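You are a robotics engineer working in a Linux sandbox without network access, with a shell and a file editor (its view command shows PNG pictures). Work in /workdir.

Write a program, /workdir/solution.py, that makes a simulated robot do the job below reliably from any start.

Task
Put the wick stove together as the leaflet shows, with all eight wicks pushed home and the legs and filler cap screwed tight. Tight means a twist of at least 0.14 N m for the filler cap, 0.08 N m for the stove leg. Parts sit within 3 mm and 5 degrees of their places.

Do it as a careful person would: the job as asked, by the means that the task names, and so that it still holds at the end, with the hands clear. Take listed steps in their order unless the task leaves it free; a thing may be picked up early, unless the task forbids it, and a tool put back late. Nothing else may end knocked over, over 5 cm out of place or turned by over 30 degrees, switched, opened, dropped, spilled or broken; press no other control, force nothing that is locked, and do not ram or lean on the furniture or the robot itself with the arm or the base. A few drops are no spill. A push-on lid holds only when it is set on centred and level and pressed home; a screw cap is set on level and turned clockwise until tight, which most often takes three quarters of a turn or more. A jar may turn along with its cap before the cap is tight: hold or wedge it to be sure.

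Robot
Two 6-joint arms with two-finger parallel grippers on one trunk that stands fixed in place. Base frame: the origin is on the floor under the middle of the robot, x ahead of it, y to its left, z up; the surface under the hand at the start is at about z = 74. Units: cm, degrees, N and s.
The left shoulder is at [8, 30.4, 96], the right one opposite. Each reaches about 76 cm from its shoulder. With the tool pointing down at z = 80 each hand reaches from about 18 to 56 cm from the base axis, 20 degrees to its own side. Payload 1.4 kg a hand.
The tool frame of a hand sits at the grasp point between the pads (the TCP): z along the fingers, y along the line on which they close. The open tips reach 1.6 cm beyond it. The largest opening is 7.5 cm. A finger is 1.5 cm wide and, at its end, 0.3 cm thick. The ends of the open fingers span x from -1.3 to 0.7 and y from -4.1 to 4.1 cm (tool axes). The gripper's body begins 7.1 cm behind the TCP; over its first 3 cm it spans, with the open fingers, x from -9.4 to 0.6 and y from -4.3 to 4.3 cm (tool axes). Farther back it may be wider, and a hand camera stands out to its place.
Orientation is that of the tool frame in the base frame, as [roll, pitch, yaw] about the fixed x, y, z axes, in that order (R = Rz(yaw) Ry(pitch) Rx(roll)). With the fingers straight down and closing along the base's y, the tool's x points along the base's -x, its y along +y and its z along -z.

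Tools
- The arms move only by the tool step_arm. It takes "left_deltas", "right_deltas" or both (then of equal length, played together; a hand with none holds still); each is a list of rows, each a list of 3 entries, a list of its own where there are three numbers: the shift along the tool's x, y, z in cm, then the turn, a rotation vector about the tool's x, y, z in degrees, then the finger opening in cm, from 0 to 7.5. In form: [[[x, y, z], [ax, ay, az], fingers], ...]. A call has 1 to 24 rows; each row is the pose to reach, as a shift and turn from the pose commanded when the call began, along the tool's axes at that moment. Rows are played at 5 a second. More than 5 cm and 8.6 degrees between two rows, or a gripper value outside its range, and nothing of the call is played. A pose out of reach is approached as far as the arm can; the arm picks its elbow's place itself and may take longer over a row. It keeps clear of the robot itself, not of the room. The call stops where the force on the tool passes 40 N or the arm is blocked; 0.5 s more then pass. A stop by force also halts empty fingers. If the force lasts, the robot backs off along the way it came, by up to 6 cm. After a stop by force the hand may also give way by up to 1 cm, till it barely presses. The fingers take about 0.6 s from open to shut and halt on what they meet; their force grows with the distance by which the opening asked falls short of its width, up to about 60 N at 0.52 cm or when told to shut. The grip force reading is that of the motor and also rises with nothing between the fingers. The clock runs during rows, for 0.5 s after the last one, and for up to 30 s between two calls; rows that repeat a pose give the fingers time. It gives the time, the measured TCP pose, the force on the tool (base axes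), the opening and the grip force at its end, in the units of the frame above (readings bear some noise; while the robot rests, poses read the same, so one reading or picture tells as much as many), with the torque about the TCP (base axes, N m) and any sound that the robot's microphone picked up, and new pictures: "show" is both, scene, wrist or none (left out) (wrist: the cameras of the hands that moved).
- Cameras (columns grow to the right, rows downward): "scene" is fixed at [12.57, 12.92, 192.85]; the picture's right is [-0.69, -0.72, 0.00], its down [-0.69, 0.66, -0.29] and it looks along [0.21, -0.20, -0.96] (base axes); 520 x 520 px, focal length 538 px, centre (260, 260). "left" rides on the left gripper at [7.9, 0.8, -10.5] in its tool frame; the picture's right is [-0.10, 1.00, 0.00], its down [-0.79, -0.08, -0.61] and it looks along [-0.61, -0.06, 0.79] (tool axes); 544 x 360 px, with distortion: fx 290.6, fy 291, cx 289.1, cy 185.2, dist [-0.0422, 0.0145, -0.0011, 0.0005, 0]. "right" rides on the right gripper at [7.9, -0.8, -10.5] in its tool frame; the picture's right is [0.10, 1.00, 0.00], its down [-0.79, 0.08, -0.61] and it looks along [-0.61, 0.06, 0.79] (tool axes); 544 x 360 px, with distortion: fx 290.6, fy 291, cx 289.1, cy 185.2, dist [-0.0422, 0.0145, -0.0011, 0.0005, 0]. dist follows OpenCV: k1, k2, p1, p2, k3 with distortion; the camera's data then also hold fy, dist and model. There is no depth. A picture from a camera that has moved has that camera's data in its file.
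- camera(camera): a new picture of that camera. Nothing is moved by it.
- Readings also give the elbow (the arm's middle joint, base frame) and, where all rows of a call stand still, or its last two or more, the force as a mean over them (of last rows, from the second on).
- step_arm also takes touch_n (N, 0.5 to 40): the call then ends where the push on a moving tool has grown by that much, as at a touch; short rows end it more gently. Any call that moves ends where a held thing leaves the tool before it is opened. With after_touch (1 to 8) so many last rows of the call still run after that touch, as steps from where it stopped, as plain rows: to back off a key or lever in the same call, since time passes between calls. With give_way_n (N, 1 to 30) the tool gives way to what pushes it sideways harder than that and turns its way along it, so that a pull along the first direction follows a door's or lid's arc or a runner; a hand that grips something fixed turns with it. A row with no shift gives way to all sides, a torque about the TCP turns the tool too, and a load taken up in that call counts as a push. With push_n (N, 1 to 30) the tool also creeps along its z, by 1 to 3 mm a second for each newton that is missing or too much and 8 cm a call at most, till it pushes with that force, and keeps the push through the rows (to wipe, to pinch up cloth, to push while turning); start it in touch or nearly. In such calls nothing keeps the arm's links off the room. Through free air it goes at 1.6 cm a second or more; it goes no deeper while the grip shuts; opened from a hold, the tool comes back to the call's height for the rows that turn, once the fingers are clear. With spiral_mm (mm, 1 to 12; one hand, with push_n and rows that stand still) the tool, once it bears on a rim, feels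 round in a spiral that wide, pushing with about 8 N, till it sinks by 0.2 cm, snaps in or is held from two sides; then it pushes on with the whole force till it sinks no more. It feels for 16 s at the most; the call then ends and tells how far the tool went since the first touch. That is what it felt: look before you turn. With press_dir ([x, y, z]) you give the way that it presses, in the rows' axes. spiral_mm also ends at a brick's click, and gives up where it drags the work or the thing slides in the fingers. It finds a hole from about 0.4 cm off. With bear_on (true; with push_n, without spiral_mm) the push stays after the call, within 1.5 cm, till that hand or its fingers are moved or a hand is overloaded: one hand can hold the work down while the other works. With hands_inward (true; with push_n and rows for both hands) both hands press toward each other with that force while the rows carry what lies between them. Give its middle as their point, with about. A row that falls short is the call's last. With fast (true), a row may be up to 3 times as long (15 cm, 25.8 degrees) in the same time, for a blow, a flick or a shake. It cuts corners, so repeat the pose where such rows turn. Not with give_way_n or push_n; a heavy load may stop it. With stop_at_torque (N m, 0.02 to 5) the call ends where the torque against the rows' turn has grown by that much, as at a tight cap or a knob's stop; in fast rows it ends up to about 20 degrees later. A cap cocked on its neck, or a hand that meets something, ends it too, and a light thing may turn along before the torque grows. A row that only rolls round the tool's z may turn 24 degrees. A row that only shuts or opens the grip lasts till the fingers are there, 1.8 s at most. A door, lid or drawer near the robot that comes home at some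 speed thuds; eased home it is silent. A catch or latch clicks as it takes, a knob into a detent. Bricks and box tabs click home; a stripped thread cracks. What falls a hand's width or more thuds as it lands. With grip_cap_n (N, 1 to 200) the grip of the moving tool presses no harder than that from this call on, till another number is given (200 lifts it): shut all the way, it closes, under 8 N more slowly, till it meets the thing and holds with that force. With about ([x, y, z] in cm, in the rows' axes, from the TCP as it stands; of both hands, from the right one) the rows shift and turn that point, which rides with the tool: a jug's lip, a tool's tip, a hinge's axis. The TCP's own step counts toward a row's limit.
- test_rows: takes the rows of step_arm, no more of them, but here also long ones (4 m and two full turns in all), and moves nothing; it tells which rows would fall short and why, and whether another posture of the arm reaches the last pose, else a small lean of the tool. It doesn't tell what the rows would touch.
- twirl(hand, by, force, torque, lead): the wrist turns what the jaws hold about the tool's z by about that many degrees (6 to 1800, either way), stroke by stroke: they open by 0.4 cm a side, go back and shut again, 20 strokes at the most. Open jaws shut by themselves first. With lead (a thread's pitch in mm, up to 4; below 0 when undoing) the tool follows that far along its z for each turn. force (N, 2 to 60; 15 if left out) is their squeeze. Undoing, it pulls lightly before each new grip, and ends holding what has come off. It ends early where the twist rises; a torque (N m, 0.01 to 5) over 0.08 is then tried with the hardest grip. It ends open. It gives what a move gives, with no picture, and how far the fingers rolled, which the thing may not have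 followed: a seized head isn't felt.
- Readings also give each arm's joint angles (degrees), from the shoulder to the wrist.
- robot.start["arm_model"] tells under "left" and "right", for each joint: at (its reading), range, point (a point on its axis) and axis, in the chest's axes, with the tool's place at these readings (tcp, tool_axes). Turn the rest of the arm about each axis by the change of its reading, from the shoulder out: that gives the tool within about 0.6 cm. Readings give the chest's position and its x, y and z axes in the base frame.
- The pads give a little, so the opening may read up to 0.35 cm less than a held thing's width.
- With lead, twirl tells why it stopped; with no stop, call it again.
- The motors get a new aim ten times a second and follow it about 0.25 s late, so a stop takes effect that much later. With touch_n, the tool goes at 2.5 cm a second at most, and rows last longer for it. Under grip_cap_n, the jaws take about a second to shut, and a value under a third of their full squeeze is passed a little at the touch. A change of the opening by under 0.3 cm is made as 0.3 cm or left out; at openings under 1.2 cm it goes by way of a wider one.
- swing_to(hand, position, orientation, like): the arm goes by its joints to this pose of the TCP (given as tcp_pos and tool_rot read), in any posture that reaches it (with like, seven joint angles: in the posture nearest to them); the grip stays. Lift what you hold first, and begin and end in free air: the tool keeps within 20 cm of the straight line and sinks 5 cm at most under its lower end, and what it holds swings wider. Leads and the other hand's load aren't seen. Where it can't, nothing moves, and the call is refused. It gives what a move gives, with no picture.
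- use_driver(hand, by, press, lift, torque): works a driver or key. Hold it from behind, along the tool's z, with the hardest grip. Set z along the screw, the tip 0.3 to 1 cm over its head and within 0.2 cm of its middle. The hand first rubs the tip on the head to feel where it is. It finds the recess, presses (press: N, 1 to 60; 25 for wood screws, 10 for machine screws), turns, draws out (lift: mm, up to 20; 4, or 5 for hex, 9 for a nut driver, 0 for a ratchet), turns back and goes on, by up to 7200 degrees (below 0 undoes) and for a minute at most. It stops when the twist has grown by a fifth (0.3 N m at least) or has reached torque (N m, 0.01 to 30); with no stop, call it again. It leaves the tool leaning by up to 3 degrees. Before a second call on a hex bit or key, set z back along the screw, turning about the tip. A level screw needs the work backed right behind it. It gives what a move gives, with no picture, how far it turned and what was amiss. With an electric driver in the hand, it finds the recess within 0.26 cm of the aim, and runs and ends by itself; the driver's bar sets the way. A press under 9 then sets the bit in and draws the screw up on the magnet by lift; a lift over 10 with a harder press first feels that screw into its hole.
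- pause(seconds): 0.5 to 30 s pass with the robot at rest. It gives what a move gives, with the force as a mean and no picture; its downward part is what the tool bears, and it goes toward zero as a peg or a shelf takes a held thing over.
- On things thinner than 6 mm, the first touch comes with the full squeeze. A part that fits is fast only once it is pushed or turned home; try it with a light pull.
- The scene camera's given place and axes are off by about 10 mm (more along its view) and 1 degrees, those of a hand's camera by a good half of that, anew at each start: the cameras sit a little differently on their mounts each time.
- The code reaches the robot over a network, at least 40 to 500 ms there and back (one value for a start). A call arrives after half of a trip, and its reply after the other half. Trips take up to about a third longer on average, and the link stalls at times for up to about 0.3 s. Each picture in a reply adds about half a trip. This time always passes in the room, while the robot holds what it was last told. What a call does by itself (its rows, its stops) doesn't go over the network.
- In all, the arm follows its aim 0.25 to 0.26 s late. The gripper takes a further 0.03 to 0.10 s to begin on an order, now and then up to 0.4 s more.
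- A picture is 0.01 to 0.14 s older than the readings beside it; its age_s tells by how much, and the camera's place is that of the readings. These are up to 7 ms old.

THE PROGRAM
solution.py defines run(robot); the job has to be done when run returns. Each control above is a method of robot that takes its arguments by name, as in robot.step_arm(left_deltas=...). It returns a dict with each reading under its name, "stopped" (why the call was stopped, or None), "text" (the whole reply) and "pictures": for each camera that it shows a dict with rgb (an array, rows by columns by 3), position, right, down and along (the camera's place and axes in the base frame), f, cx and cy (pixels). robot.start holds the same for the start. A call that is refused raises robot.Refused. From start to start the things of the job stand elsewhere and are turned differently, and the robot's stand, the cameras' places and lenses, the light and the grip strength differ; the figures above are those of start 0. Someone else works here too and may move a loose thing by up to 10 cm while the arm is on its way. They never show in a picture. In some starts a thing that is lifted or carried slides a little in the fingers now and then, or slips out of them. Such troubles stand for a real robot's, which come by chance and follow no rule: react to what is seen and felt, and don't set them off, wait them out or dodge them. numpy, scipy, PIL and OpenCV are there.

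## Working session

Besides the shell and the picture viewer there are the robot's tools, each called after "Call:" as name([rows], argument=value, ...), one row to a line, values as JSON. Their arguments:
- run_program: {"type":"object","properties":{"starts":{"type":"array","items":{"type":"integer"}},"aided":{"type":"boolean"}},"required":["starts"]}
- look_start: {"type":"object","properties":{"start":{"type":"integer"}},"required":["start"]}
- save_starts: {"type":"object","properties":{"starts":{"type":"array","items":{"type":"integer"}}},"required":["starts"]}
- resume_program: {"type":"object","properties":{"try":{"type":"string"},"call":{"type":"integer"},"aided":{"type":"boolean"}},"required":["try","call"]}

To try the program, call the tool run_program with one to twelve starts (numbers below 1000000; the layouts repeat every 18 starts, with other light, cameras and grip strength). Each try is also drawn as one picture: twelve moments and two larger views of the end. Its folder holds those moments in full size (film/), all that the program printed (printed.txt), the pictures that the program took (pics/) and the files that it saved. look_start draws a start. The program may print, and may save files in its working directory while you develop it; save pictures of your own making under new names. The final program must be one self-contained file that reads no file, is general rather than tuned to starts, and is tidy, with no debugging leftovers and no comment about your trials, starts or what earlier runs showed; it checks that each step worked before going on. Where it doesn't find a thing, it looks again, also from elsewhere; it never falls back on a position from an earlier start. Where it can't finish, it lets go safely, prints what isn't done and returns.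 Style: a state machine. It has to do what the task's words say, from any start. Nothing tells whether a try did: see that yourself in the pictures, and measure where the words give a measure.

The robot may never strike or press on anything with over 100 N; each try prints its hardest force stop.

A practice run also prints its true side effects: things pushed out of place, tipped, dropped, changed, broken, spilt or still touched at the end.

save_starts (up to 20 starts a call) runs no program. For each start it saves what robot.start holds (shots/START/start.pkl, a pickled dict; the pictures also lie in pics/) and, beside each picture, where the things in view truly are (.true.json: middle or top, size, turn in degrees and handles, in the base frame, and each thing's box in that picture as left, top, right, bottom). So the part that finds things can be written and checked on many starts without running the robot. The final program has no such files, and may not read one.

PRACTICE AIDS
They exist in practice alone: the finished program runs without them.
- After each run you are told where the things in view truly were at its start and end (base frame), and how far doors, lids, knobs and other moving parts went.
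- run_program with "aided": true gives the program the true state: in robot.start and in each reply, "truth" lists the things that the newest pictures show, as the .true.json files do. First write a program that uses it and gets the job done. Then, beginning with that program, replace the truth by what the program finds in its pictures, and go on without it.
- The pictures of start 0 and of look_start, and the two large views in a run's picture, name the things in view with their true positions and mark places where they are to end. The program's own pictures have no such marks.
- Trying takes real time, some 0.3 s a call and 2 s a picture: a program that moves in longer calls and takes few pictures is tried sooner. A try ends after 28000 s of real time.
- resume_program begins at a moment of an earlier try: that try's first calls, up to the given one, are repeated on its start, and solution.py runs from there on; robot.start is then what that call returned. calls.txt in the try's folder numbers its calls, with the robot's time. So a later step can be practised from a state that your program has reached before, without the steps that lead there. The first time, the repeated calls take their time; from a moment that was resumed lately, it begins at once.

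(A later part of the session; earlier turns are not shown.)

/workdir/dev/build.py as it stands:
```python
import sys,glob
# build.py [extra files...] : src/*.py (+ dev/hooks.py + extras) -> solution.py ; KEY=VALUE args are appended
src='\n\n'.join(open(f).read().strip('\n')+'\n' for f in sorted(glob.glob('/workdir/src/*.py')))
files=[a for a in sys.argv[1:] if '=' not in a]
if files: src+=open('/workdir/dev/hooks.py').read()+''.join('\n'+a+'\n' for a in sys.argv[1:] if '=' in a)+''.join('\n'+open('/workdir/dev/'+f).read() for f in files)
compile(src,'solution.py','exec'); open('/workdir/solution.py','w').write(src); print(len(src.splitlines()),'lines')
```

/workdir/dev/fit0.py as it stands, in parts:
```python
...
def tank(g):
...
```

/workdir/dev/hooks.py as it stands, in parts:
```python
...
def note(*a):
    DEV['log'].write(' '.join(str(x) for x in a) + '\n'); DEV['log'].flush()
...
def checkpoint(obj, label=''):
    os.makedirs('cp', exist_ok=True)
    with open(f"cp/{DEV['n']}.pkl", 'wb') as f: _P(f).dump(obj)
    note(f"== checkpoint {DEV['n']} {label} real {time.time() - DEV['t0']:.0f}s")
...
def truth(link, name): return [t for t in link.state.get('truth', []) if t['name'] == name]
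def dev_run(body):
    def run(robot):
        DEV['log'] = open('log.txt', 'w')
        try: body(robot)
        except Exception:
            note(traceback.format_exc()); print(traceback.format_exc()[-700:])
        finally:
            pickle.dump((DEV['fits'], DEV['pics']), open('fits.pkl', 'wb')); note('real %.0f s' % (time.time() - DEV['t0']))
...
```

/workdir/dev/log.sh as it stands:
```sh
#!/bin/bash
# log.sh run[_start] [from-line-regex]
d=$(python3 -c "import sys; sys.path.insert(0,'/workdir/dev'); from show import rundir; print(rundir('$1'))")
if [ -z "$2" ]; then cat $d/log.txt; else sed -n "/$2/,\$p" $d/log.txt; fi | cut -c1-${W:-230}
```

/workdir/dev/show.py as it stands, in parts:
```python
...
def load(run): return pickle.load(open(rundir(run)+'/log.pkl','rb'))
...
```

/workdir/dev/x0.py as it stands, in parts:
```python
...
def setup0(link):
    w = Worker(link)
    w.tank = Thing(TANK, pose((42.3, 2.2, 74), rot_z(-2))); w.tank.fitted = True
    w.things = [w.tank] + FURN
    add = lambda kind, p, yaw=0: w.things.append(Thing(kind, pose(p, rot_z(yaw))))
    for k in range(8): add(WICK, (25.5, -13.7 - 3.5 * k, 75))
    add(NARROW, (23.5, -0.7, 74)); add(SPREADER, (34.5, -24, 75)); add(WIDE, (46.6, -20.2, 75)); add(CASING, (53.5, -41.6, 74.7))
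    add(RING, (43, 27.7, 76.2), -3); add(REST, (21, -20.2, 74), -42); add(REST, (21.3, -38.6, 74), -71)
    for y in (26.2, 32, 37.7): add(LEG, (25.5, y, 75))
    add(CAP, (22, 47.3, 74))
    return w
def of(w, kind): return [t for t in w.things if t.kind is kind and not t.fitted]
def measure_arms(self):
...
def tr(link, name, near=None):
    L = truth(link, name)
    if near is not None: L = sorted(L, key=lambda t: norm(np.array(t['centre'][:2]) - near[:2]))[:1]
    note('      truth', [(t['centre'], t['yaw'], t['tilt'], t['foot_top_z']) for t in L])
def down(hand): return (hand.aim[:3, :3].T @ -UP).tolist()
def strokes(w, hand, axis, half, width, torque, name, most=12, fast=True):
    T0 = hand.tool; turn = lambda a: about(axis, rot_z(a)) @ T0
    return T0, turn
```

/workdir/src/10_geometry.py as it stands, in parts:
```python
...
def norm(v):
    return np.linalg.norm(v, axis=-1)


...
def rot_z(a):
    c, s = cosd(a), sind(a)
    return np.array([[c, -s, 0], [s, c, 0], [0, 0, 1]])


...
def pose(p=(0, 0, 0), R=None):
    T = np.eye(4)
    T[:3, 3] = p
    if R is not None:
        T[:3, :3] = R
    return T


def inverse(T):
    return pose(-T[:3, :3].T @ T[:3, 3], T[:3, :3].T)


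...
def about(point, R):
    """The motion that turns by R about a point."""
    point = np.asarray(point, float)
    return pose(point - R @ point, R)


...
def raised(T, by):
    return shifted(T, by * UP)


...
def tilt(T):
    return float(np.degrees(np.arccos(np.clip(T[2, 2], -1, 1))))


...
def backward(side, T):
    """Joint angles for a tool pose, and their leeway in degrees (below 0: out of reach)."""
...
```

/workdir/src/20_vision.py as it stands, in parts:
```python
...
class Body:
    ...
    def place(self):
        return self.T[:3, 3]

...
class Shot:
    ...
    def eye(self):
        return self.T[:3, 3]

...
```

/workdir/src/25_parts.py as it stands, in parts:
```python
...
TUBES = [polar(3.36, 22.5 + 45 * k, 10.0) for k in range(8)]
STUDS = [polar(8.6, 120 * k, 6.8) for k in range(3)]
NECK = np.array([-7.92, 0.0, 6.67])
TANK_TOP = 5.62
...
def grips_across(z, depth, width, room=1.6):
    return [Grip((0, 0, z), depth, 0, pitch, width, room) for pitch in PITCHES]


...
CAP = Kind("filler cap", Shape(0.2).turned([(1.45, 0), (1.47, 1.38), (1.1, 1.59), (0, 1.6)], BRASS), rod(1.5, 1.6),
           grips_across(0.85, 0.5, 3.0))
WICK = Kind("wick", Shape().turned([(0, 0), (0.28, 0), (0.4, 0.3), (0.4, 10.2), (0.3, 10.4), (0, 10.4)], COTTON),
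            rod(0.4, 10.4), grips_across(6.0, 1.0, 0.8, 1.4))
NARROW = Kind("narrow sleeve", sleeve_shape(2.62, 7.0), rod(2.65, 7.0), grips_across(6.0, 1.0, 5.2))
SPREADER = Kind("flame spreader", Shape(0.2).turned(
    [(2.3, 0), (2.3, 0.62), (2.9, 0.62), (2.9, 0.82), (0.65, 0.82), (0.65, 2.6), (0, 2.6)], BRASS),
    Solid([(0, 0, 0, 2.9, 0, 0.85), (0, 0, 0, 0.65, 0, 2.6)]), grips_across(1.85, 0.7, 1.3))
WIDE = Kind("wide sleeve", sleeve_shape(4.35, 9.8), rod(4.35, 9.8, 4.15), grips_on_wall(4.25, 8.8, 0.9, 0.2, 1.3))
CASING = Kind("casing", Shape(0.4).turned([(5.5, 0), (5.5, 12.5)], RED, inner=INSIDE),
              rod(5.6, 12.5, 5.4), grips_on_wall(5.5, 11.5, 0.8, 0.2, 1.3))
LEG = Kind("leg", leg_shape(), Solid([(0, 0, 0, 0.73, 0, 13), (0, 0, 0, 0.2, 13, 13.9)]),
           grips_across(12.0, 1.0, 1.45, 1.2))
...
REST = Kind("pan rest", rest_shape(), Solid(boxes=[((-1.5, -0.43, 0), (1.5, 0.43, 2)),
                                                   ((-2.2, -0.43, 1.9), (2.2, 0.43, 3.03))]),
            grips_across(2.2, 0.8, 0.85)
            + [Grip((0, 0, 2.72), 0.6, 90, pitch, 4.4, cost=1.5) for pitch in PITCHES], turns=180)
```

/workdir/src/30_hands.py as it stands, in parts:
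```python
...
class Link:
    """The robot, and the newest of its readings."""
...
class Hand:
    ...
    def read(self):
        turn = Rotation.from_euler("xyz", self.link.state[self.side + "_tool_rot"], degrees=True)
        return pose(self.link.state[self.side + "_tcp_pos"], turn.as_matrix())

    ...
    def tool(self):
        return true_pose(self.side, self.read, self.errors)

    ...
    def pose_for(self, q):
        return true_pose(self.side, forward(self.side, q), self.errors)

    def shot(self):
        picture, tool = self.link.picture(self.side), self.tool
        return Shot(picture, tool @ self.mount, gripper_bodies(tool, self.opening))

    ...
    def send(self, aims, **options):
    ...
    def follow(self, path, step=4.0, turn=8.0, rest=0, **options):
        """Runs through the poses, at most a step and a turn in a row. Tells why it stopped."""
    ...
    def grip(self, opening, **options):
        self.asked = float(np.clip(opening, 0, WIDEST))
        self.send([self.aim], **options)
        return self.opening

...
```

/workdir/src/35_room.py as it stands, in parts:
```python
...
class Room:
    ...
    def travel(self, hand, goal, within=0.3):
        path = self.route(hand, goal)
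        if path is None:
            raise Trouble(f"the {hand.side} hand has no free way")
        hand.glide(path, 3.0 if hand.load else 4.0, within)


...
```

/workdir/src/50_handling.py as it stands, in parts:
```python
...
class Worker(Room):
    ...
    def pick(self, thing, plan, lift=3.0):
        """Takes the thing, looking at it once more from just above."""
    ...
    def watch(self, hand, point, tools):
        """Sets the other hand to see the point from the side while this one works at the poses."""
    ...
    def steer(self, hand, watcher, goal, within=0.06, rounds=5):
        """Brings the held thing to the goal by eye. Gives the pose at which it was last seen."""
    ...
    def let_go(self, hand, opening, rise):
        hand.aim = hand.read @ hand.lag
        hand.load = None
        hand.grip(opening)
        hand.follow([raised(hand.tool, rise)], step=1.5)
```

Call:
resume_program(try="011_start0", call=99, aided=true)

```text
start 0: the program ran to its end; ended at 184 s after 1 calls; force stops 0; side effects: none; picture: runs/012_start0/film.png
truly, at the start (base frame, cm): stove tank middle [42.3, 2.2, 79.0], turned -92.0 degrees; cotton wick middle [25.5, -13.7, 80.2], turned -90.0 degrees; cotton wick middle [25.5, -17.2, 80.2], turned -90.0 degrees; cotton wick middle [25.5, -20.7, 80.2], turned -90.0 degrees; cotton wick middle [25.5, -24.2, 80.2], turned -90.0 degrees; cotton wick middle [25.5, -27.7, 80.2], turned -90.0 degrees; cotton wick middle [25.5, -31.2, 80.2], turned -90.0 degrees; cotton wick middle [25.5, -34.7, 80.2], turned -90.0 degrees; cotton wick middle [25.5, -38.2, 80.2], turned -90.0 degrees; narrow pierced sleeve middle [23.5, -0.7, 77.5], turned 111.0 degrees; flame spreader middle [34.5, -24.0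, 76.3], turned -90.0 degrees; wide pierced sleeve middle [46.6, -20.2, 79.9], turned -171.0 degrees; burner casing middle [53.5, -41.6, 80.9], turned -56.0 degrees; top ring middle [43.0, 27.7, 77.0], turned -93.0 degrees; pan rest middle [21.0, -20.2, 75.5], turned -42.0 degrees; pan rest middle [21.3, -38.6, 75.5], turned -71.0 degrees
truly, at the end (base frame, cm): stove tank middle [42.2, 2.3, 79.0], turned -93.0 degrees; cotton wick middle [25.5, -13.7, 80.2], turned -90.0 degrees; cotton wick middle [25.5, -17.2, 80.2], turned -90.0 degrees; cotton wick middle [25.5, -20.7, 80.2], turned -90.0 degrees; cotton wick middle [25.5, -38.2, 80.2], turned -90.0 degrees; narrow pierced sleeve middle [23.5, -0.7, 77.5], turned 111.0 degrees; flame spreader middle [34.5, -24.0, 76.3], turned -90.0 degrees; wide pierced sleeve middle [46.6, -20.2, 79.9], turned -171.0 degrees; burner casing middle [53.5, -41.6, 80.9], turned -56.0 degrees; top ring middle [43.0, 27.7, 77.0], turned -93.0 degrees; pan rest middle [21.0, -20.2, 75.5], turned -42.0 degrees; pan rest middle [31.1, -45.3, 75.5], turned -103.0 degrees; filler cap middle [34.3, 2.7, 80.6], turned 59.0 degrees; stove leg middle [25.3, 37.5, 81.9], turned 92.0 degrees; stove leg middle [25.3, 31.8, 81.9], turned 3.0 degrees; stove leg middle [25.2, 26.0, 81.9], turned 95.0 degrees
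    return _wrapfunc(a, 'round', decimals=decimals, out=out)
    return _wrapit(obj, method, *args, **kwds)
    result = getattr(arr, method)(*args, **kwds)
numpy._core._exceptions._UFuncOutputCastingError: Cannot cast ufunc 'multiply' output from dtype('float64') to dtype('bool') with casting rule 'same_kind'
```

```bash
cd /workdir; W=320 dev/log.sh 12
```

```text
Traceback (most recent call last):
  File "solution.py", line 1319, in run
    try: body(robot)
         ~~~~^^^^^^^
  File "solution.py", line 1389, in body
    hand.asked = 4.2; hand.follow([turn(a) for a in np.linspace(at, 50, 9)[1:]], turn=20, fast=True); hand.grip(0)
                      ~~~~~~~~~~~^^^^^^^^^^^^^^^^^^^^^^^^^^^^^^^^^^^^^^^^^^^^^^^^^^^^^^^^^^^^^^^^^^^
  File "solution.py", line 856, in follow
    stopped = self.send(aims[first:first + 20], **options)["stopped"]
              ~~~~~~~~~^^^^^^^^^^^^^^^^^^^^^^^^^^^^^^^^^^^
  File "solution.py", line 838, in send
    reply = self.link.call("step_arm", **{self.side + "_deltas": rows}, **options)
  File "solution.py", line 1264, in _logged
    opts = {a: (np.round(b, 2).tolist() if not isinstance(b, str) else b) for a, b in k.items() if 'deltas' not in a}
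                ~~~~~~~~^^^^^^
numpy._core._exceptions._UFuncOutputCastingError: Cannot cast ufunc 'multiply' output from dtype('float64') to dtype('bool') with casting rule 'same_kind'

real 175 s
```

```bash
cd /workdir; python3 - <<'EOF'
s=open('dev/hooks.py').read()
s=s.replace("if not isinstance(b, str) else b)","if not isinstance(b, (str, bool)) else b)").replace("print(traceback.format_exc()[-700:])","print(traceback.format_exc()[-150:])")
open('dev/hooks.py','w').write(s)
s=open('src/25_parts.py').read()
s=s.replace("grips_across(6.0, 1.0, 0.8, 1.4))","grips_across(9.9, 0.4, 0.8, 1.4))")
open('src/25_parts.py','w').write(s)
s=open('dev/x0.py').read()
s=s[:s.index('def strokes')]
s=s.replace("add(REST, (21.3, -38.6, 74), -71)","add(REST, (21.3, -38.6, 74), -71); add(REST, (31.1, -45.3, 74), -103)")
s+='''
def bring(w, thing, goals, hover, lift=3.0, drop=3.0, sweep=0.0, point=None):
    t = time.time(); plan = w.plan(thing, goals, lift, drop, sweep); note('PLAN', thing.kind.name, round(time.time() - t, 1), plan.hand.side, plan.grip.pitch)
    w.pick(thing, plan, lift); hand = plan.hand
    above = raised(plan.goal, hover + 0.7) @ inverse(hand.hold)
    watcher = w.watch(hand, raised(plan.goal, hover)[:3, 3] if point is None else point, [above, raised(above, 4), raised(above, -hover)])
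    w.travel(hand, above)
    seen = w.steer(hand, watcher, raised(plan.goal, hover), 0.08, 3)
    note('seen', (inverse(plan.goal) @ seen)[:3, 3], round(tilt(seen), 1))
    return plan, hand, watcher
def screw(w, hand, width, torque, name, half=50, most=14):
    axis = hand.load.place.copy(); hand.load.fitted = True; hand.load = None
    hand.aim = hand.read; hand.lag = np.eye(4); T0 = hand.tool
    turn = lambda a: about(axis, rot_z(a)) @ T0
    stopped = hand.follow([turn(a) for a in np.linspace(0, -half, 7)[1:]], push_n=4, press_dir=down(hand)); tr(w.link, name, axis)
    T0 = raised(T0, hand.tool[2, 3] - T0[2, 3])
    for stroke in range(most):
        hand.grip(width + 1.2); hand.follow([turn(a) for a in np.linspace(-half, half, 9)[1:]], turn=20, fast=True); hand.grip(0)
        stopped = hand.follow([turn(a) for a in np.linspace(half, -half, 14)[1:]], stop_at_torque=torque); tr(w.link, name, axis)
        if stopped: break
    for k in range(3):
        hand.follow([about(axis, rot_z(-3)) @ hand.pose_for(backward(hand.side, hand.aim)[0])], stop_at_torque=1); tr(w.link, name, axis)
    tr(w.link, 'stove tank')
    hand.grip(width + 1.2); hand.follow([raised(hand.tool, 3.5)])
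'''
open('dev/x0.py','w').write(s)
EOF
cat > dev/x1.py <<'EOF'
def exp_cap(w, link):
    goal = w.tank.T @ pose(NECK * (1, 1, 0) + (0, 0, 6.0))
    plan, hand, watcher = bring(w, of(w, CAP)[0], [goal], 1.1, sweep=100)
    hand.follow([raised(hand.tool, -1.8)], step=0.3, touch_n=7); tr(link, 'filler cap')
    screw(w, hand, 3.0, 0.25, 'filler cap'); watcher.shot(); hand.shot()
def exp_wick(w, link):
    for k, tube in enumerate((0, 1, 4)):
        goal = w.tank.T @ pose(TUBES[tube] * (1, 1, 0) + (0, 0, 0.5)); wick = of(w, WICK)[0]
        plan, hand, watcher = bring(w, wick, [goal], 9.9, lift=4.5, drop=11)
        tr(link, 'cotton wick', goal[:3, 3]); checkpoint(w, 'wick above')
        T = hand.tool
        if k == 0:
            for d in (0.8, 1.6, 3, 5, 7, 8.5, 9.3, 10, 10.7, 11.4):
                stopped = hand.follow([raised(T, -d)], step=0.5, touch_n=30); tr(link, 'cotton wick', goal[:3, 3])
                if stopped: break
        elif k == 1:
            hand.follow([raised(T, -11.4)], step=0.5, touch_n=30); tr(link, 'cotton wick', goal[:3, 3])
        else:
            hand.follow([raised(T, -8)], step=0.5, touch_n=30); tr(link, 'cotton wick', goal[:3, 3])
            hand.send([hand.aim] * 12, push_n=28, press_dir=down(hand)); tr(link, 'cotton wick', goal[:3, 3])
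        watcher.shot(); w.let_go(hand, 1.8, 2.5); wick.T = goal; wick.fitted = True
        hand.shot(); tr(link, 'cotton wick', goal[:3, 3])
def drop_in(w, link, kind, name, z, hover, goals=None, near=None, lift=3.0, deep=1.0):
    thing = of(w, kind)[0]
    plan, hand, watcher = bring(w, thing, goals or [raised(w.tank.T, z)], hover, lift, drop=hover + 1)
    tr(link, name, plan.goal[:3, 3]); checkpoint(w, name + ' above')
    hand.follow([raised(hand.tool, -hover - deep)], step=0.5, touch_n=8); tr(link, name, plan.goal[:3, 3])
    hand.send([hand.aim] * 5, push_n=12, press_dir=down(hand)); tr(link, name, plan.goal[:3, 3])
    w.let_go(hand, plan.grip.opening, 3); thing.fitted = True; thing.T = plan.goal
    watcher.shot(); tr(link, name, plan.goal[:3, 3])
    T = min(truth(link, name), key=lambda t: norm(np.array(t['centre'][:2]) - plan.goal[:2, 3]))
    thing.T = raised(plan.goal, T['foot_top_z'][0] - plan.goal[2, 3])
    return thing
def exp_sleeves(w, link):
    n = drop_in(w, link, NARROW, 'narrow pierced sleeve', 7.5, 3.0)
    drop_in(w, link, SPREADER, 'flame spreader', n.place[2] - 74 + 7 - 0.62, 1.2)
    drop_in(w, link, WIDE, 'wide pierced sleeve', 6.4, 10.8)
    drop_in(w, link, CASING, 'burner casing', 5.7, 11.4)
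def exp_leg(w, link):
    for k in (1, 2, 0):
        goal = w.tank.T @ pose(STUDS[k] * (1, 1, 0) + (0, 0, TANK_TOP))
        plan, hand, watcher = bring(w, of(w, LEG)[0], [goal], 1.6, lift=4, sweep=100)
        tr(link, 'stove leg', goal[:3, 3])
        hand.follow([raised(hand.tool, -2.2)], step=0.3, touch_n=7); tr(link, 'stove leg', goal[:3, 3])
        leg = hand.load; screw(w, hand, 1.45, 0.15, 'stove leg'); leg.T = goal; watcher.shot(); tr(link, 'stove leg', goal[:3, 3])
        checkpoint(w, 'leg')
def body(robot):
    link = Link(robot)
    w = setup0(link)
    measure_arms(w)
    checkpoint(w, 'calibrated')
    {0: exp_cap, 18: exp_wick, 36: exp_sleeves, 54: exp_leg}[int(os.getcwd().split('start')[-1])](w, link)
run = dev_run(body)
EOF
python3 dev/build.py x0.py x1.py
```

```text
1452 lines
```

Call:
run_program(starts=[0,18,36,54], aided=true)

```text
start 0: the program ran to its end; ended at 168 s after 90 calls; force stops 0; side effects: none; picture: runs/013_start0/film.png
truly, at the start (base frame, cm): stove tank middle [42.3, 2.2, 79.0], turned -92.0 degrees; cotton wick middle [25.5, -13.7, 80.2], turned -90.0 degrees; cotton wick middle [25.5, -17.2, 80.2], turned -90.0 degrees; cotton wick middle [25.5, -20.7, 80.2], turned -90.0 degrees; cotton wick middle [25.5, -24.2, 80.2], turned -90.0 degrees; cotton wick middle [25.5, -27.7, 80.2], turned -90.0 degrees; cotton wick middle [25.5, -31.2, 80.2], turned -90.0 degrees; cotton wick middle [25.5, -34.7, 80.2], turned -90.0 degrees; cotton wick middle [25.5, -38.2, 80.2], turned -90.0 degrees; narrow pierced sleeve middle [23.5, -0.7, 77.5], turned 111.0 degrees; flame spreader middle [34.5, -24.0, 76.3], turned -90.0 degrees; wide pierced sleeve middle [46.6, -20.2, 79.9], turned -171.0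 degrees; burner casing middle [53.5, -41.6, 80.9], turned -56.0 degrees; top ring middle [43.0, 27.7, 77.0], turned -93.0 degrees; pan rest middle [21.0, -20.2, 75.5], turned -42.0 degrees; pan rest middle [21.3, -38.6, 75.5], turned -71.0 degrees
truly, at the end (base frame, cm): stove tank middle [42.3, 2.3, 79.0], turned -94.0 degrees; cotton wick middle [25.5, -13.7, 80.2], turned -90.0 degrees; cotton wick middle [25.5, -17.2, 80.2], turned -90.0 degrees; cotton wick middle [25.5, -20.7, 80.2], turned -90.0 degrees; cotton wick middle [25.5, -27.7, 80.2], turned -90.0 degrees; cotton wick middle [25.5, -31.2, 80.2], turned -90.0 degrees; cotton wick middle [25.5, -34.7, 80.2], turned -90.0 degrees; cotton wick middle [25.5, -38.2, 80.2], turned -90.0 degrees; narrow pierced sleeve middle [23.5, -0.7, 77.5], turned 111.0 degrees; flame spreader middle [34.5, -24.0, 76.3], turned -90.0 degrees; wide pierced sleeve middle [46.6, -20.2, 79.9], turned -171.0 degrees; burner casing middle [53.5, -41.6, 80.9], turned -56.0 degrees; top ring middle [43.0, 27.7, 77.0], turned -93.0 degrees; pan rest middle [21.3, -38.6, 75.5], turned -71.0 degrees; pan rest middle [31.1, -45.3, 75.5], turned -103.0 degrees; filler cap middle [34.4, 2.8, 80.4], turned 121.0 degrees

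start 18: the program ran to its end; ended at 32 s after 22 calls; force stops 0; side effects: none; picture: runs/013_start18/film.png
truly, at the start (base frame, cm): stove tank middle [42.3, 2.2, 79.0], turned -92.0 degrees; cotton wick middle [25.5, -13.7, 80.2], turned -90.0 degrees; cotton wick middle [25.5, -17.2, 80.2], turned -90.0 degrees; cotton wick middle [25.5, -20.7, 80.2], turned -90.0 degrees; cotton wick middle [25.5, -24.2, 80.2], turned -90.0 degrees; cotton wick middle [25.5, -27.7, 80.2], turned -90.0 degrees; cotton wick middle [25.5, -31.2, 80.2], turned -90.0 degrees; cotton wick middle [25.5, -34.7, 80.2], turned -90.0 degrees; cotton wick middle [25.5, -38.2, 80.2], turned -90.0 degrees; narrow pierced sleeve middle [23.5, -0.7, 77.5], turned 111.0 degrees; flame spreader middle [34.5, -24.0, 76.3], turned -90.0 degrees; wide pierced sleeve middle [46.6, -20.2, 79.9], turned -171.0 degrees; burner casing middle [53.5, -41.6, 80.9], turned -56.0 degrees; top ring middle [43.0, 27.7, 77.0], turned -93.0 degrees; pan rest middle [21.0, -20.2, 75.5], turned -42.0 degrees; pan rest middle [21.3, -38.6, 75.5], turned -71.0 degrees
truly, at the end (base frame, cm): stove tank middle [42.3, 2.2, 79.0], turned -92.0 degrees; cotton wick middle [25.5, -13.7, 80.2], turned -90.0 degrees; cotton wick middle [25.5, -17.2, 80.2], turned -90.0 degrees; cotton wick middle [25.5, -20.7, 80.2], turned -90.0 degrees; cotton wick middle [25.5, -24.2, 80.2], turned -90.0 degrees; cotton wick middle [25.5, -27.7, 80.2], turned -90.0 degrees; cotton wick middle [25.5, -31.2, 80.2], turned -90.0 degrees; cotton wick middle [25.5, -34.7, 80.2], turned -90.0 degrees; cotton wick middle [25.5, -38.2, 80.2], turned -90.0 degrees; narrow pierced sleeve middle [23.5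, -0.7, 77.5], turned 111.0 degrees; flame spreader middle [34.5, -24.0, 76.3], turned -90.0 degrees; wide pierced sleeve middle [46.6, -20.2, 79.9], turned -171.0 degrees; burner casing middle [53.5, -41.6, 80.9], turned -56.0 degrees; top ring middle [43.0, 27.7, 77.0], turned -93.0 degrees; pan rest middle [21.0, -20.2, 75.5], turned -42.0 degrees; pan rest middle [21.3, -38.6, 75.5], turned -71.0 degrees
                                                                                  ^^^^^^^^^
AttributeError: 'NoneType' object has no attribute 'hand'

start 36: the program ran to its end; ended at 134 s after 98 calls; force stops 0; side effects: none; picture: runs/013_start36/film.png
truly, at the start (base frame, cm): stove tank middle [42.3, 2.2, 79.0], turned -92.0 degrees; cotton wick middle [25.5, -13.7, 80.2], turned -90.0 degrees; cotton wick middle [25.5, -17.2, 80.2], turned -90.0 degrees; cotton wick middle [25.5, -20.7, 80.2], turned -90.0 degrees; cotton wick middle [25.5, -24.2, 80.2], turned -90.0 degrees; cotton wick middle [25.5, -27.7, 80.2], turned -90.0 degrees; cotton wick middle [25.5, -31.2, 80.2], turned -90.0 degrees; cotton wick middle [25.5, -34.7, 80.2], turned -90.0 degrees; cotton wick middle [25.5, -38.2, 80.2], turned -90.0 degrees; narrow pierced sleeve middle [23.5, -0.7, 77.5], turned 111.0 degrees; flame spreader middle [34.5, -24.0, 76.3], turned -90.0 degrees; wide pierced sleeve middle [46.6, -20.2, 79.9], turned -171.0 degrees; burner casing middle [53.5, -41.6, 80.9], turned -56.0 degrees; top ring middle [43.0, 27.7, 77.0], turned -93.0 degrees; pan rest middle [21.0, -20.2, 75.5], turned -42.0 degrees; pan rest middle [21.3, -38.6, 75.5], turned -71.0 degrees
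truly, at the end (base frame, cm): stove tank middle [42.3, 2.2, 79.0], turned -92.0 degrees; cotton wick middle [25.5, -13.7, 80.2], turned -90.0 degrees; cotton wick middle [25.5, -17.2, 80.2], turned -90.0 degrees; cotton wick middle [25.5, -20.7, 80.2], turned -90.0 degrees; cotton wick middle [25.5, -24.2, 80.2], turned -90.0 degrees; cotton wick middle [25.5, -27.7, 80.2], turned -90.0 degrees; cotton wick middle [25.5, -31.2, 80.2], turned -90.0 degrees; cotton wick middle [25.5, -34.7, 80.2], turned -90.0 degrees; cotton wick middle [25.5, -38.2, 80.2], turned -90.0 degrees; flame spreader middle [42.4, 2.2, 89.0], turned -122.0 degrees; wide pierced sleeve middle [42.3, 2.2, 85.3], turned -153.0 degrees; burner casing middle [53.5, -41.6, 80.9], turned -56.0 degrees; top ring middle [43.0, 27.7, 77.0], turned -93.0 degrees; pan rest middle [21.0, -20.2, 75.5], turned -42.0 degrees; pan rest middle [21.3, -38.6, 75.5], turned -71.0 degrees; pan rest middle [31.1, -45.3, 75.5], turned -103.0 degrees
 "solution.py", line 1193, in pick
    raise Trouble(f"the {thing.kind.name} is not where it was")
<run_path>.Trouble: the casing is not where it was

start 54: the program ran to its end; ended at 380 s after 235 calls; force stops 0; side effects: none; picture: runs/013_start54/film.png
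truly, at the start (base frame, cm): stove tank middle [42.3, 2.2, 79.0], turned -92.0 degrees; cotton wick middle [25.5, -13.7, 80.2], turned -90.0 degrees; cotton wick middle [25.5, -17.2, 80.2], turned -90.0 degrees; cotton wick middle [25.5, -20.7, 80.2], turned -90.0 degrees; cotton wick middle [25.5, -24.2, 80.2], turned -90.0 degrees; cotton wick middle [25.5, -27.7, 80.2], turned -90.0 degrees; cotton wick middle [25.5, -31.2, 80.2], turned -90.0 degrees; cotton wick middle [25.5, -34.7, 80.2], turned -90.0 degrees; cotton wick middle [25.5, -38.2, 80.2], turned -90.0 degrees; narrow pierced sleeve middle [23.5, -0.7, 77.5], turned 111.0 degrees; flame spreader middle [34.5, -24.0, 76.3], turned -90.0 degrees; wide pierced sleeve middle [46.6, -20.2, 79.9], turned -171.0 degrees; burner casing middle [53.5, -41.6, 80.9], turned -56.0 degrees; top ring middle [43.0, 27.7, 77.0], turned -93.0 degrees; pan rest middle [21.0, -20.2, 75.5], turned -42.0 degrees; pan rest middle [21.3, -38.6, 75.5], turned -71.0 degrees
truly, at the end (base frame, cm): stove tank middle [42.9, 2.0, 79.0], turned -88.0 degrees; cotton wick middle [25.5, -13.7, 80.2], turned -90.0 degrees; cotton wick middle [25.5, -17.2, 80.2], turned -90.0 degrees; cotton wick middle [25.5, -20.7, 80.2], turned -90.0 degrees; cotton wick middle [25.5, -27.7, 80.2], turned -90.0 degrees; narrow pierced sleeve middle [23.5, -0.7, 77.5], turned 111.0 degrees; flame spreader middle [34.5, -24.0, 76.3], turned -90.0 degrees; wide pierced sleeve middle [46.6, -20.2, 79.9], turned -171.0 degrees; burner casing middle [53.5, -41.6, 80.9], turned -56.0 degrees; top ring middle [43.0, 27.7, 77.0], turned -93.0 degrees; pan rest middle [21.0, -20.2, 75.5], turned -42.0 degrees; pan rest middle [21.3, -38.6, 75.5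], turned -71.0 degrees; filler cap middle [22.1, 47.0, 74.8], turned 154.0 degrees; stove leg middle [51.4, 2.3, 86.5], turned 57.0 degrees; stove leg middle [38.8, -5.6, 86.5], turned 6.0 degrees; stove leg middle [38.3, 9.3, 86.5], turned 113.0 degrees
```

```bash
cd /workdir; tail -qn1 runs/013*/log.txt; dev/log.sh 13_0 'PLAN' | grep -v 'x 0.0cm 0d' | tail -42
```

```text
real 229 s
real 34 s
real 174 s
real 489 s
#41 t73 l 6x 0.5cm 100d fast=True > 34.16,2.17,81.94 F -1,1,-0 Mz -0.04 o 4.18  
#43 t78 l 13x 0.5cm 100d stop_a=0.25 > 34.64,2.59,81.96 F -7,3,0 Mz 0.04 o 2.88  
      truth []
#45 t81 l 6x 0.5cm 100d fast=True > 34.18,2.13,81.92 F -3,2,0 Mz -0.05 o 4.18  
#47 t86 l 13x 0.5cm 100d stop_a=0.25 > 34.65,2.57,82.00 F 5,-6,-1 Mz 0.09 o 2.9  
      truth []
#49 t90 l 6x 0.5cm 100d fast=True > 34.18,2.09,82.02 F -1,1,-2 Mz -0.01 o 4.2  
#51 t95 l 13x 0.5cm 100d stop_a=0.25 > 34.60,2.53,81.97 F -3,2,-0 Mz 0.08 o 2.88  
      truth []
#53 t98 l 6x 0.5cm 100d fast=True > 34.22,2.12,82.02 F 4,-4,-0 Mz -0.03 o 4.18  
#55 t103 l 13x 0.5cm 100d stop_a=0.25 > 34.65,2.66,82.00 F -3,-1,-0 Mz 0.08 o 2.88  
      truth []
#57 t106 l 6x 0.5cm 100d fast=True > 34.25,2.15,81.90 F -1,0,1 Mz -0.07 o 4.18  
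#59 t112 l 13x 0.5cm 100d stop_a=0.25 > 34.65,2.70,81.88 F -2,-0,-1 Mz 0.06 o 2.89  
      truth []
#61 t115 l 6x 0.5cm 100d fast=True > 34.19,2.14,81.97 F 2,-3,-1 Mz -0.04 o 4.19  
#63 t120 l 13x 0.5cm 100d stop_a=0.25 > 34.61,2.68,81.97 F -5,4,1 Mz 0.06 o 2.87  
      truth []
#65 t124 l 6x 0.5cm 100d fast=True > 34.20,2.05,81.97 F 1,-1,0 Mz -0.05 o 4.17  
#67 t129 l 13x 0.5cm 100d stop_a=0.25 > 34.61,2.75,81.95 F -7,3,-0 Mz 0.05 o 2.89  
      truth []
#69 t133 l 6x 0.5cm 100d fast=True > 34.22,2.10,82.00 F -2,1,-0 Mz -0.02 o 4.2  
#71 t137 l 13x 0.5cm 100d stop_a=0.25 > 34.61,2.64,82.00 F 3,-2,2 Mz 0.09 o 2.87  
      truth []
#73 t141 l 6x 0.5cm 100d fast=True > 34.17,2.12,82.02 F -3,2,-1 Mz -0.08 o 4.17  
#75 t145 l 13x 0.5cm 100d stop_a=0.25 > 34.59,2.73,81.96 F -6,7,0 Mz 0.06 o 2.88  
      truth []
#77 t149 l 6x 0.5cm 100d fast=True > 34.24,2.08,82.01 F 1,-2,-0 Mz -0.07 o 4.18  
#79 t154 l 13x 0.5cm 100d stop_a=0.25 > 34.54,2.69,81.98 F -4,4,0 Mz 0.06 o 2.89  
      truth []
#81 t157 l 6x 0.5cm 100d fast=True > 34.18,2.10,82.09 F -0,-1,-1 Mz -0.03 o 4.19  
#83 t161 l 13x 0.5cm 100d stop_a=0.25 > 34.12,2.52,82.06 F -2,3,1 Mz -0.08 o 2.86 STOP stopped in row 7 (left hand): the torque grew by the amount asked; the commanded pose is now the measured one {'pped in row 7 (left hand)': 'th
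      truth []
#84 t162 l 1x 0.0cm 3d stop_a=1 > 34.09,2.50,82.07 F -1,2,1 Mz 0.3 o 2.86  
      truth []
#85 t163 l 1x 0.0cm 3d stop_a=1 > 34.07,2.50,82.07 F -3,2,-1 Mz 0.57 o 2.86  
      truth []
#86 t164 l 1x 0.0cm 3d stop_a=1 > 34.09,2.63,82.03 F -7,5,1 Mz 0.59 o 2.87  
      truth []
      truth [([42.3, 2.3, 79.0], -94.0, 0, [74.0, 84.0])]
#88 t167 l 1x 3.5cm 1d > 34.07,2.74,85.35 F 1,-1,-3 Mz -0.02 o 4.17  
real 229 s
```

```bash
cd /workdir; W=150 dev/log.sh 13_54 'PLAN' | grep -v 'x 0.0cm 0d\|fast=' | awk '/truth/{sub(/ *truth /,""); printf " %s", $0; next}{printf "\n%s", $0}' | sed 's/STOP.*hand): /STOP /' | cut -c1-190 | head -58; echo; grep -c fast= runs/013_start54/log.txt; grep -h 'PLAN\|seen\|checkpoint' runs/013_start54/log.txt; grep -A5 STOP runs/013_start54/log.txt | grep stop_a=1 | cut -c1-100
```

```text
PLAN leg 0.3 left 10
#23 t35 l 15x 28.5cm 92d > 25.09,26.29,91.67 F 2,-1,1 Mz 0.04 o 2.61  
   fit12 leg [24] a=0.90 n=139 d=-0.14,0.22,0.17 r=0.0,-0.1,0.0
#25 t36 l 2x 0.2cm 0d > 25.07,26.34,91.78 F 0,1,0 Mz 0.0 o 2.61  
#26 t39 l 3x 4.0cm 0d touch_=12 > 24.98,26.41,87.83 F -0,-1,1 Mz 0.03 o 2.61  
#28 t41 l 4x 4.0cm 0d > 24.73,26.30,91.87 F -1,1,-2 Mz -0.03 o 1.47  
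#29 t43 r 6x 11.8cm 32d > 28.78,-2.14,91.99 F 2,2,1 Mz 0.0 o 7.5  
#30 t46 l 10x 21.4cm 14d > 38.21,9.83,94.62 F -0,-0,-1 Mz -0.03 o 1.47  
   fit13 tank [31] a=0.91 n=507 d=-0.05,-0.03,-0.13 r=-0.0,0.0,-0.3
   fit14 tank [32] a=0.85 n=531 d=-0.01,0.06,0.01 r=-0.1,0.0,0.0
   fit15 leg [31, 32] a=0.56 n=167 d=0.22,-0.11,-0.43 r=-0.6,-1.2,0.0
#33 t48 l 2x 0.3cm 2d > 38.22,9.91,94.22 F -3,2,-2 Mz 0.02 o 1.47  
#34 t48 l 2x 0.1cm 0d > 38.34,9.84,94.30 F -3,2,-3 Mz 0.03 o 1.47  
   fit16 tank [35] a=0.91 n=507 d=-0.03,-0.05,-0.10 r=-0.0,0.1,-0.3
   fit17 tank [36] a=0.85 n=524 d=-0.02,0.06,0.01 r=-0.1,-0.0,0.0
   fit18 leg [35, 36] a=0.66 n=161 d=-0.04,0.03,0.27 r=0.6,1.6,-0.0
#37 t51 l 2x 0.4cm 2d > 37.99,9.98,93.85 F 4,-2,-1 Mz 0.02 o 1.47  
#38 t52 l 2x 0.2cm 0d > 38.06,9.96,94.08 F 0,-1,-2 Mz -0.03 o 1.47  
   fit19 tank [39] a=0.91 n=501 d=-0.03,-0.08,-0.09 r=0.0,-0.0,-0.3
   fit20 tank [40] a=0.84 n=525 d=-0.01,0.06,0.01 r=-0.1,0.0,0.0
   fit21 leg [39, 40] a=0.61 n=158 d=-0.03,-0.00,-0.06 r=0.1,0.2,-0.0
seen [0.   0.05 1.58] 0.4 []
#41 t55 l 8x 2.2cm 0d touch_=7 > 38.05,10.13,92.62 F 4,-2,3 Mz 0.04 o 1.47 STOP the force on the tool changed by as much []
#42 t57 l 8x 0.5cm 50d push_n=4 > 38.43,10.20,92.57 F 4,-1,9 Mz -0.01 o 1.47   []
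#46 t64 l 13x 0.8cm 100d stop_a=0.15 > 38.60,10.06,92.26 F 2,-2,1 Mz -0.12 o 1.46   []
#50 t71 l 13x 0.8cm 100d stop_a=0.15 > 38.53,10.03,92.24 F 3,-2,2 Mz 0.09 o 1.47   []
#54 t79 l 13x 0.8cm 100d stop_a=0.15 > 38.56,10.15,92.29 F -4,2,1 Mz 0.05 o 1.47   []
#58 t86 l 13x 0.8cm 100d stop_a=0.15 > 38.49,10.09,92.30 F -4,3,-1 Mz 0.07 o 1.46   []
#62 t94 l 13x 0.8cm 100d stop_a=0.15 > 38.56,10.14,92.27 F -1,-1,1 Mz 0.1 o 1.47   []
#66 t100 l 13x 0.8cm 100d stop_a=0.15 > 38.61,10.18,92.25 F -7,2,-0 Mz 0.1 o 1.47   []
#70 t108 l 13x 0.8cm 100d stop_a=0.15 > 38.56,10.16,92.26 F -1,-1,2 Mz 0.07 o 1.46   []
#74 t115 l 13x 0.8cm 100d stop_a=0.15 > 38.56,10.14,92.19 F 3,-3,0 Mz 0.03 o 1.47   []
#78 t123 l 13x 0.8cm 100d stop_a=0.15 > 38.55,10.03,92.32 F -5,3,-0 Mz 0.05 o 1.47   []
#82 t130 l 13x 0.8cm 100d stop_a=0.15 > 38.60,10.10,92.28 F 3,-4,0 Mz 0.08 o 1.46   []
#86 t137 l 13x 0.8cm 100d stop_a=0.15 > 38.18,9.99,92.29 F 2,-2,2 Mz -0.13 o 1.47 STOP the torque grew by the amount ask []
#87 t138 l 1x 0.0cm 3d stop_a=1 > 38.16,9.95,92.29 F 1,-1,1 Mz 0.15 o 1.46   []
#88 t139 l 1x 0.0cm 3d stop_a=1 > 38.14,9.87,92.27 F -4,2,0 Mz 0.27 o 1.47   []
#89 t140 l 1x 0.0cm 3d stop_a=1 > 38.14,9.88,92.29 F 2,-0,1 Mz 0.39 o 1.47   [] [([42.3, 2.2, 79.0], -92.0, 0, [74.0, 84.0])]
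#91 t141 l 1x 3.5cm 1d > 38.29,10.23,95.69 F -4,2,-3 Mz 0.05 o 2.67   []
== checkpoint 92 leg real 175s
PLAN leg 0.4 left 20
#93 t145 l 11x 25.8cm 15d > 24.99,31.74,91.72 F 3,2,1 Mz 0.0 o 2.67  
#94 t146 l 2x 0.4cm 0d > 25.18,31.99,91.65 F 1,-1,1 Mz 0.01 o 2.67  
   fit22 leg [95] a=0.90 n=128 d=-0.41,0.47,0.23 r=0.0,-0.0,0.0
#96 t147 l 2x 0.7cm 0d > 24.99,32.53,91.85 F -1,-0,-2 Mz 0.03 o 2.67  
#97 t148 l 2x 0.2cm 0d > 24.91,32.53,91.91 F 1,-0,0 Mz 0.06 o 2.67  
#98 t150 l 3x 4.1cm 0d touch_=12 > 24.83,32.34,87.75 F -1,1,2 Mz -0.02 o 2.67  
#100 t152 l 4x 4.0cm 0d > 24.66,32.41,91.75 F -1,-2,-4 Mz 0.03 o 1.46  
#101 t154 r 5x 12.7cm 13d > 25.76,-14.30,92.05 F 2,2,2 Mz -0.05 o 7.5  
#102 t159 l 20x 39.7cm 1d > 37.64,-4.88,94.94 F 0,-1,0 Mz 0.01 o 1.46  
   fit23 tank [103] a=0.88 n=315 d=0.05,0.01,0.15 r=-0.1,-0.2,0.0
   fit24 tank [104] a=0.78 n=497 d=0.14,-0.05,-0.14 r=-0.3,0.1,-0.1
   fit25 leg [103, 104] a=0.68 n=180 d=0.19,-0.21,-0.29 r=0.4,0.8,-0.0
#105 t161 l 2x 0.6cm 1d > 37.41,-4.48,94.36 F 5,-5,2 Mz 0.01 o 1.46  
#106 t162 l 2x 0.2cm 0d > 37.43,-4.72,94.44 F -5,6,-3 Mz 0.03 o 1.46  
#107 t163 l 2x 0.1cm 0d > 37.49,-4.71,94.45 F 5,-4,1 Mz -0.02 o 1.46  
#108 t164 l 2x 0.1cm 0d > 37.33,-4.53,94.26 F 2,-2,1 Mz -0.01 o 1.46  

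33
== checkpoint 22 calibrated real 32s
PLAN leg 0.3 left 10
seen [0.   0.05 1.58] 0.4
== checkpoint 92 leg real 175s
PLAN leg 0.4 left 20
seen [-0.01  0.04  1.7 ] 0.3
== checkpoint 165 leg real 338s
PLAN leg 0.4 left 30
seen [0.19 0.19 1.49] 1.1
== checkpoint 235 leg real 489s
#87 t138 l 1x 0.0cm 3d stop_a=1 > 38.16,9.95,92.29 F 1,-1,1 Mz 0.15 o 1.46  
#88 t139 l 1x 0.0cm 3d stop_a=1 > 38.14,9.87,92.27 F -4,2,0 Mz 0.27 o 1.47  
#160 t261 l 1x 0.0cm 3d stop_a=1 > 37.40,-4.92,92.21 F 0,-2,2 Mz 0.12 o 1.47  
#161 t262 l 1x 0.0cm 3d stop_a=1 > 37.41,-4.86,92.21 F 4,-5,5 Mz 0.15 o 1.47  
#230 t376 l 1x 0.1cm 3d stop_a=1 > 50.73,2.96,91.86 F -0,-3,0 Mz 0.19 o 1.47  
#231 t377 l 1x 0.1cm 3d stop_a=1 > 50.75,3.04,91.85 F -5,1,0 Mz 0.06 o 1.47  
```

```bash
cd /workdir; cat > dev/l.sh <<'EOF'
#!/bin/bash
W=400 /workdir/dev/log.sh "$1" "$2" | awk '/truth/{sub(/ *truth /,""); printf " %s", $0; next}{printf "\n%s", $0}' | sed 's/STOP stopped in row \([0-9]*\) ([a-z]* hand): \(.\{22\}\)[^[]*/STOP \1 \2 /' | cut -c1-${W:-190}; echo
EOF
chmod +x dev/l.sh; dev/l.sh 13_36 PLAN | grep -v 'tank \[\|x 0.[0-3]cm [01]d >' | head -70
```

```text
PLAN narrow sleeve 0.3 left 10
#23 t38 r 20x 53.0cm 123d > 21.33,-51.48,102.71 F -0,-0,-2 Mz 0.02 o 7.5  
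#24 t43 l 20x 55.9cm 63d > 22.75,-0.55,83.85 F -0,-0,1 Mz 0.0 o 6.8  
   fit12 narrow sleeve [25] a=0.73 n=100 d=0.79,-0.36,0.02 r=-0.4,0.3,0.0
#26 t44 l 2x 0.9cm 0d > 23.57,-1.03,83.95 F -2,2,0 Mz 0.02 o 6.8  
#27 t46 l 2x 3.2cm 0d touch_=12 > 23.54,-1.00,80.82 F 1,-3,1 Mz -0.01 o 6.8  
#29 t49 l 4x 3.1cm 0d > 23.49,-0.85,83.68 F 0,-0,-2 Mz 0.01 o 5.1  
#30 t54 r 18x 38.1cm 124d > 37.36,-17.50,97.66 F -1,0,0 Mz 0.01 o 7.5  
#31 t58 l 15x 20.8cm 16d > 42.30,2.23,92.21 F -4,3,-2 Mz 0.01 o 5.1  
   fit15 narrow sleeve [32, 33] a=0.71 n=136 d=-0.20,0.11,0.25 r=-0.5,-0.9,0.0
#34 t60 l 3x 1.1cm 2d > 42.62,2.10,91.21 F -2,2,0 Mz 0.07 o 5.1  
   fit18 narrow sleeve [35, 36] a=0.79 n=129 d=-0.02,0.01,0.02 r=0.1,0.0,0.0
seen [ 0.04 -0.03  3.08] 0.3 [([42.5, 2.1, 88.0], 95.0, 1, [84.5, 91.6])]
== checkpoint 36 narrow pierced sleeve above real 71s
#37 t62 l 9x 4.0cm 0d touch_=8 > 42.62,2.10,90.04 F -2,1,-1 Mz 0.02 o 5.1 STOP 4 the force on the tool  [([42.5, 2.1, 86.8], 95.0, 1, [83.3, 90.4])]
#38 t64 l 5x 0.0cm 0d push_n=12 > 42.57,2.13,88.04 F 6,-4,8 Mz 0.01 o 5.1   [([42.4, 2.2, 84.9], 95.0, 1, [81.4, 88.5])]
#40 t67 l 3x 3.0cm 0d > 42.69,2.08,90.74 F -5,4,-1 Mz 0.05 o 6.8   [([42.4, 2.2, 84.9], 95.0, 0, [81.4, 88.4])]
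PLAN flame spreader 0.4 right 20
#42 t69 r 7x 19.4cm 20d > 33.10,-24.79,80.38 F 0,1,1 Mz -0.01 o 2.9  
#43 t70 r 2x 0.4cm 0d > 33.35,-24.72,80.00 F -3,-0,2 Mz -0.01 o 2.9  
   fit19 flame spreader [44] a=0.99 n=89 d=1.08,0.48,-0.02 r=0.0,0.1,0.0
#45 t72 r 2x 1.2cm 0d > 34.66,-24.40,80.17 F -3,-1,1 Mz -0.02 o 2.9  
#47 t75 r 2x 2.6cm 0d touch_=12 > 34.39,-24.25,77.46 F 1,-0,1 Mz -0.03 o 2.9  
#49 t77 r 3x 2.9cm 0d > 34.43,-24.15,80.23 F 0,-2,-2 Mz 0.01 o 1.25  
#50 t79 l 6x 17.0cm 32d > 30.39,10.49,99.19 F 2,-1,2 Mz 0.03 o 7.5  
#51 t83 r 18x 29.1cm 31d > 42.57,0.93,91.80 F 7,6,1 Mz -0.01 o 1.25  
#52 t85 r 2x 0.5cm 1d > 42.65,1.40,92.26 F 2,2,1 Mz 0.04 o 1.25  
   fit22 flame spreader [53, 54] a=0.95 n=168 d=-0.05,-0.04,0.09 r=0.1,1.2,-0.0
#55 t87 r 2x 1.0cm 1d > 42.16,1.30,91.16 F 5,4,-0 Mz 0.06 o 1.25  
   fit25 flame spreader [59, 60] a=0.91 n=166 d=-0.01,0.00,0.00 r=0.2,-0.1,-0.0
   fit28 flame spreader [65, 66] a=0.91 n=164 d=-0.00,-0.00,0.00 r=0.0,0.1,-0.0
seen [-0.13  0.08  1.03] 0.4 [([42.2, 2.1, 89.9], -122.0, 1, [88.6, 91.3])]
== checkpoint 66 flame spreader above real 119s
#67 t97 r 5x 2.2cm 0d touch_=8 > 42.40,1.14,90.25 F 3,2,-1 Mz -0.04 o 1.25 STOP 4 the force on the tool  [([42.2, 2.1, 89.0], -122.0, 0, [87.7, 90.4])]
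#68 t99 r 5x 0.0cm 0d push_n=12 > 42.41,1.15,90.03 F 3,2,12 Mz -0.04 o 1.25   [([42.3, 2.1, 89.0], -122.0, 0, [87.7, 90.3])]
#70 t101 r 2x 3.0cm 0d > 42.66,1.35,92.45 F -3,-2,-1 Mz 0.0 o 2.94   [([42.2, 2.2, 89.0], -122.0, 0, [87.7, 90.3])]
PLAN wide sleeve 0.7 right 30
#72 t104 r 8x 19.2cm 30d > 44.04,-17.26,87.57 F 0,-0,2 Mz -0.03 o 1.54  
#73 t105 r 2x 0.6cm 1d > 44.29,-17.02,86.99 F 0,0,2 Mz -0.01 o 1.54  
   fit29 wide sleeve [74] a=0.86 n=142 d=0.85,0.31,0.01 r=-0.2,-0.6,0.0
#75 t106 r 2x 0.9cm 1d > 45.14,-16.59,86.98 F -3,-1,-0 Mz 0.0 o 1.54  
#76 t108 r 2x 3.0cm 0d touch_=12 > 45.10,-16.72,83.90 F -0,-0,2 Mz -0.01 o 1.54  
#78 t111 r 3x 3.0cm 0d > 44.98,-16.69,86.49 F 0,0,-2 Mz -0.02 o 0.18  
#79 t112 l 3x 7.1cm 0d > 26.61,13.61,104.12 F 1,-0,-1 Mz -0.03 o 7.5  
#80 t116 r 15x 26.1cm 29d > 39.51,4.65,100.81 F 2,3,2 Mz 0.0 o 0.16  
#81 t117 r 2x 0.4cm 1d > 39.56,4.32,100.79 F 3,4,1 Mz -0.03 o 0.16  
   fit32 wide sleeve [83] a=0.97 n=133 d=-0.18,0.02,-0.40 r=-2.1,-2.0,-0.0
#84 t119 r 2x 0.7cm 3d > 40.26,3.73,100.89 F -6,-5,-5 Mz -0.01 o 0.16  
   fit35 wide sleeve [87] a=0.95 n=134 d=0.09,-0.10,0.06 r=-0.3,-0.4,-0.0
   fit38 wide sleeve [90] a=0.95 n=134 d=-0.05,0.06,0.00 r=0.1,0.1,0.0
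seen [ 0.07  0.07 10.82] 0.3 [([42.5, 2.1, 96.0], -147.0, 3, [90.8, 101.2])]
== checkpoint 90 wide pierced sleeve above real 161s
#91 t123 r 20x 9.9cm 0d touch_=8 > 40.00,3.91,100.34 F -0,0,-2 Mz 0.02 o 0.16 STOP 2 the force on the tool  [([42.5, 2.0, 95.5], -147.0, 3, [90.4, 100.7])]
#92 t125 r 5x 0.0cm 0d push_n=12 > 39.95,3.95,97.91 F 4,4,1 Mz -0.03 o 0.16   [([42.4, 2.0, 93.1], -147.0, 3, [87.8, 98.3])]
#94 t127 r 2x 3.0cm 0d > 40.04,4.10,100.98 F -7,-6,-5 Mz -0.02 o 1.46   [([42.3, 2.2, 85.3], -153.0, 0, [80.4, 90.2])]
PLAN casing 0.7 right 30
#96 t132 r 18x 53.2cm 59d > 50.56,-46.94,90.22 F 0,-1,1 Mz 0.0 o 1.46  
#97 t134 r 2x 0.7cm 1d > 50.55,-46.96,89.48 F 1,-0,1 Mz 0.0 o 1.46  
   fit39 casing [98] a=0.32 n=117 d=-0.12,0.69,0.10 r=0.5,-0.3,-0.0
Traceback (most recent call last):
  File "solution.py", line 1319, in run
    try: body(robot)
         ~~~~^^^^^^^
  File "solution.py", line 1451, in body
    {0: exp_cap, 18: exp_wick, 36: exp_sleeves, 54: exp_leg}[int(os.getcwd().split('start')[-1])](w, link)
    ~~~~~~~~~~~~~~~~~~~~~~~~~~~~~~~~~~~~~~~~~~~~~~~~~~~~~~~~~~~~~~~~~~~~~~~~~~~~~~~~~~~~~~~~~~~~~^^^^^^^^^
  File "solution.py", line 1437, in exp_sleeves
    drop_in(w, link, CASING, 'burner casing', 5.7, 11.4)
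    ~~~~~~~^^^^^^^^^^^^^^^^^^^^^^^^^^^^^^^^^^^^^^^^^^^^^
```

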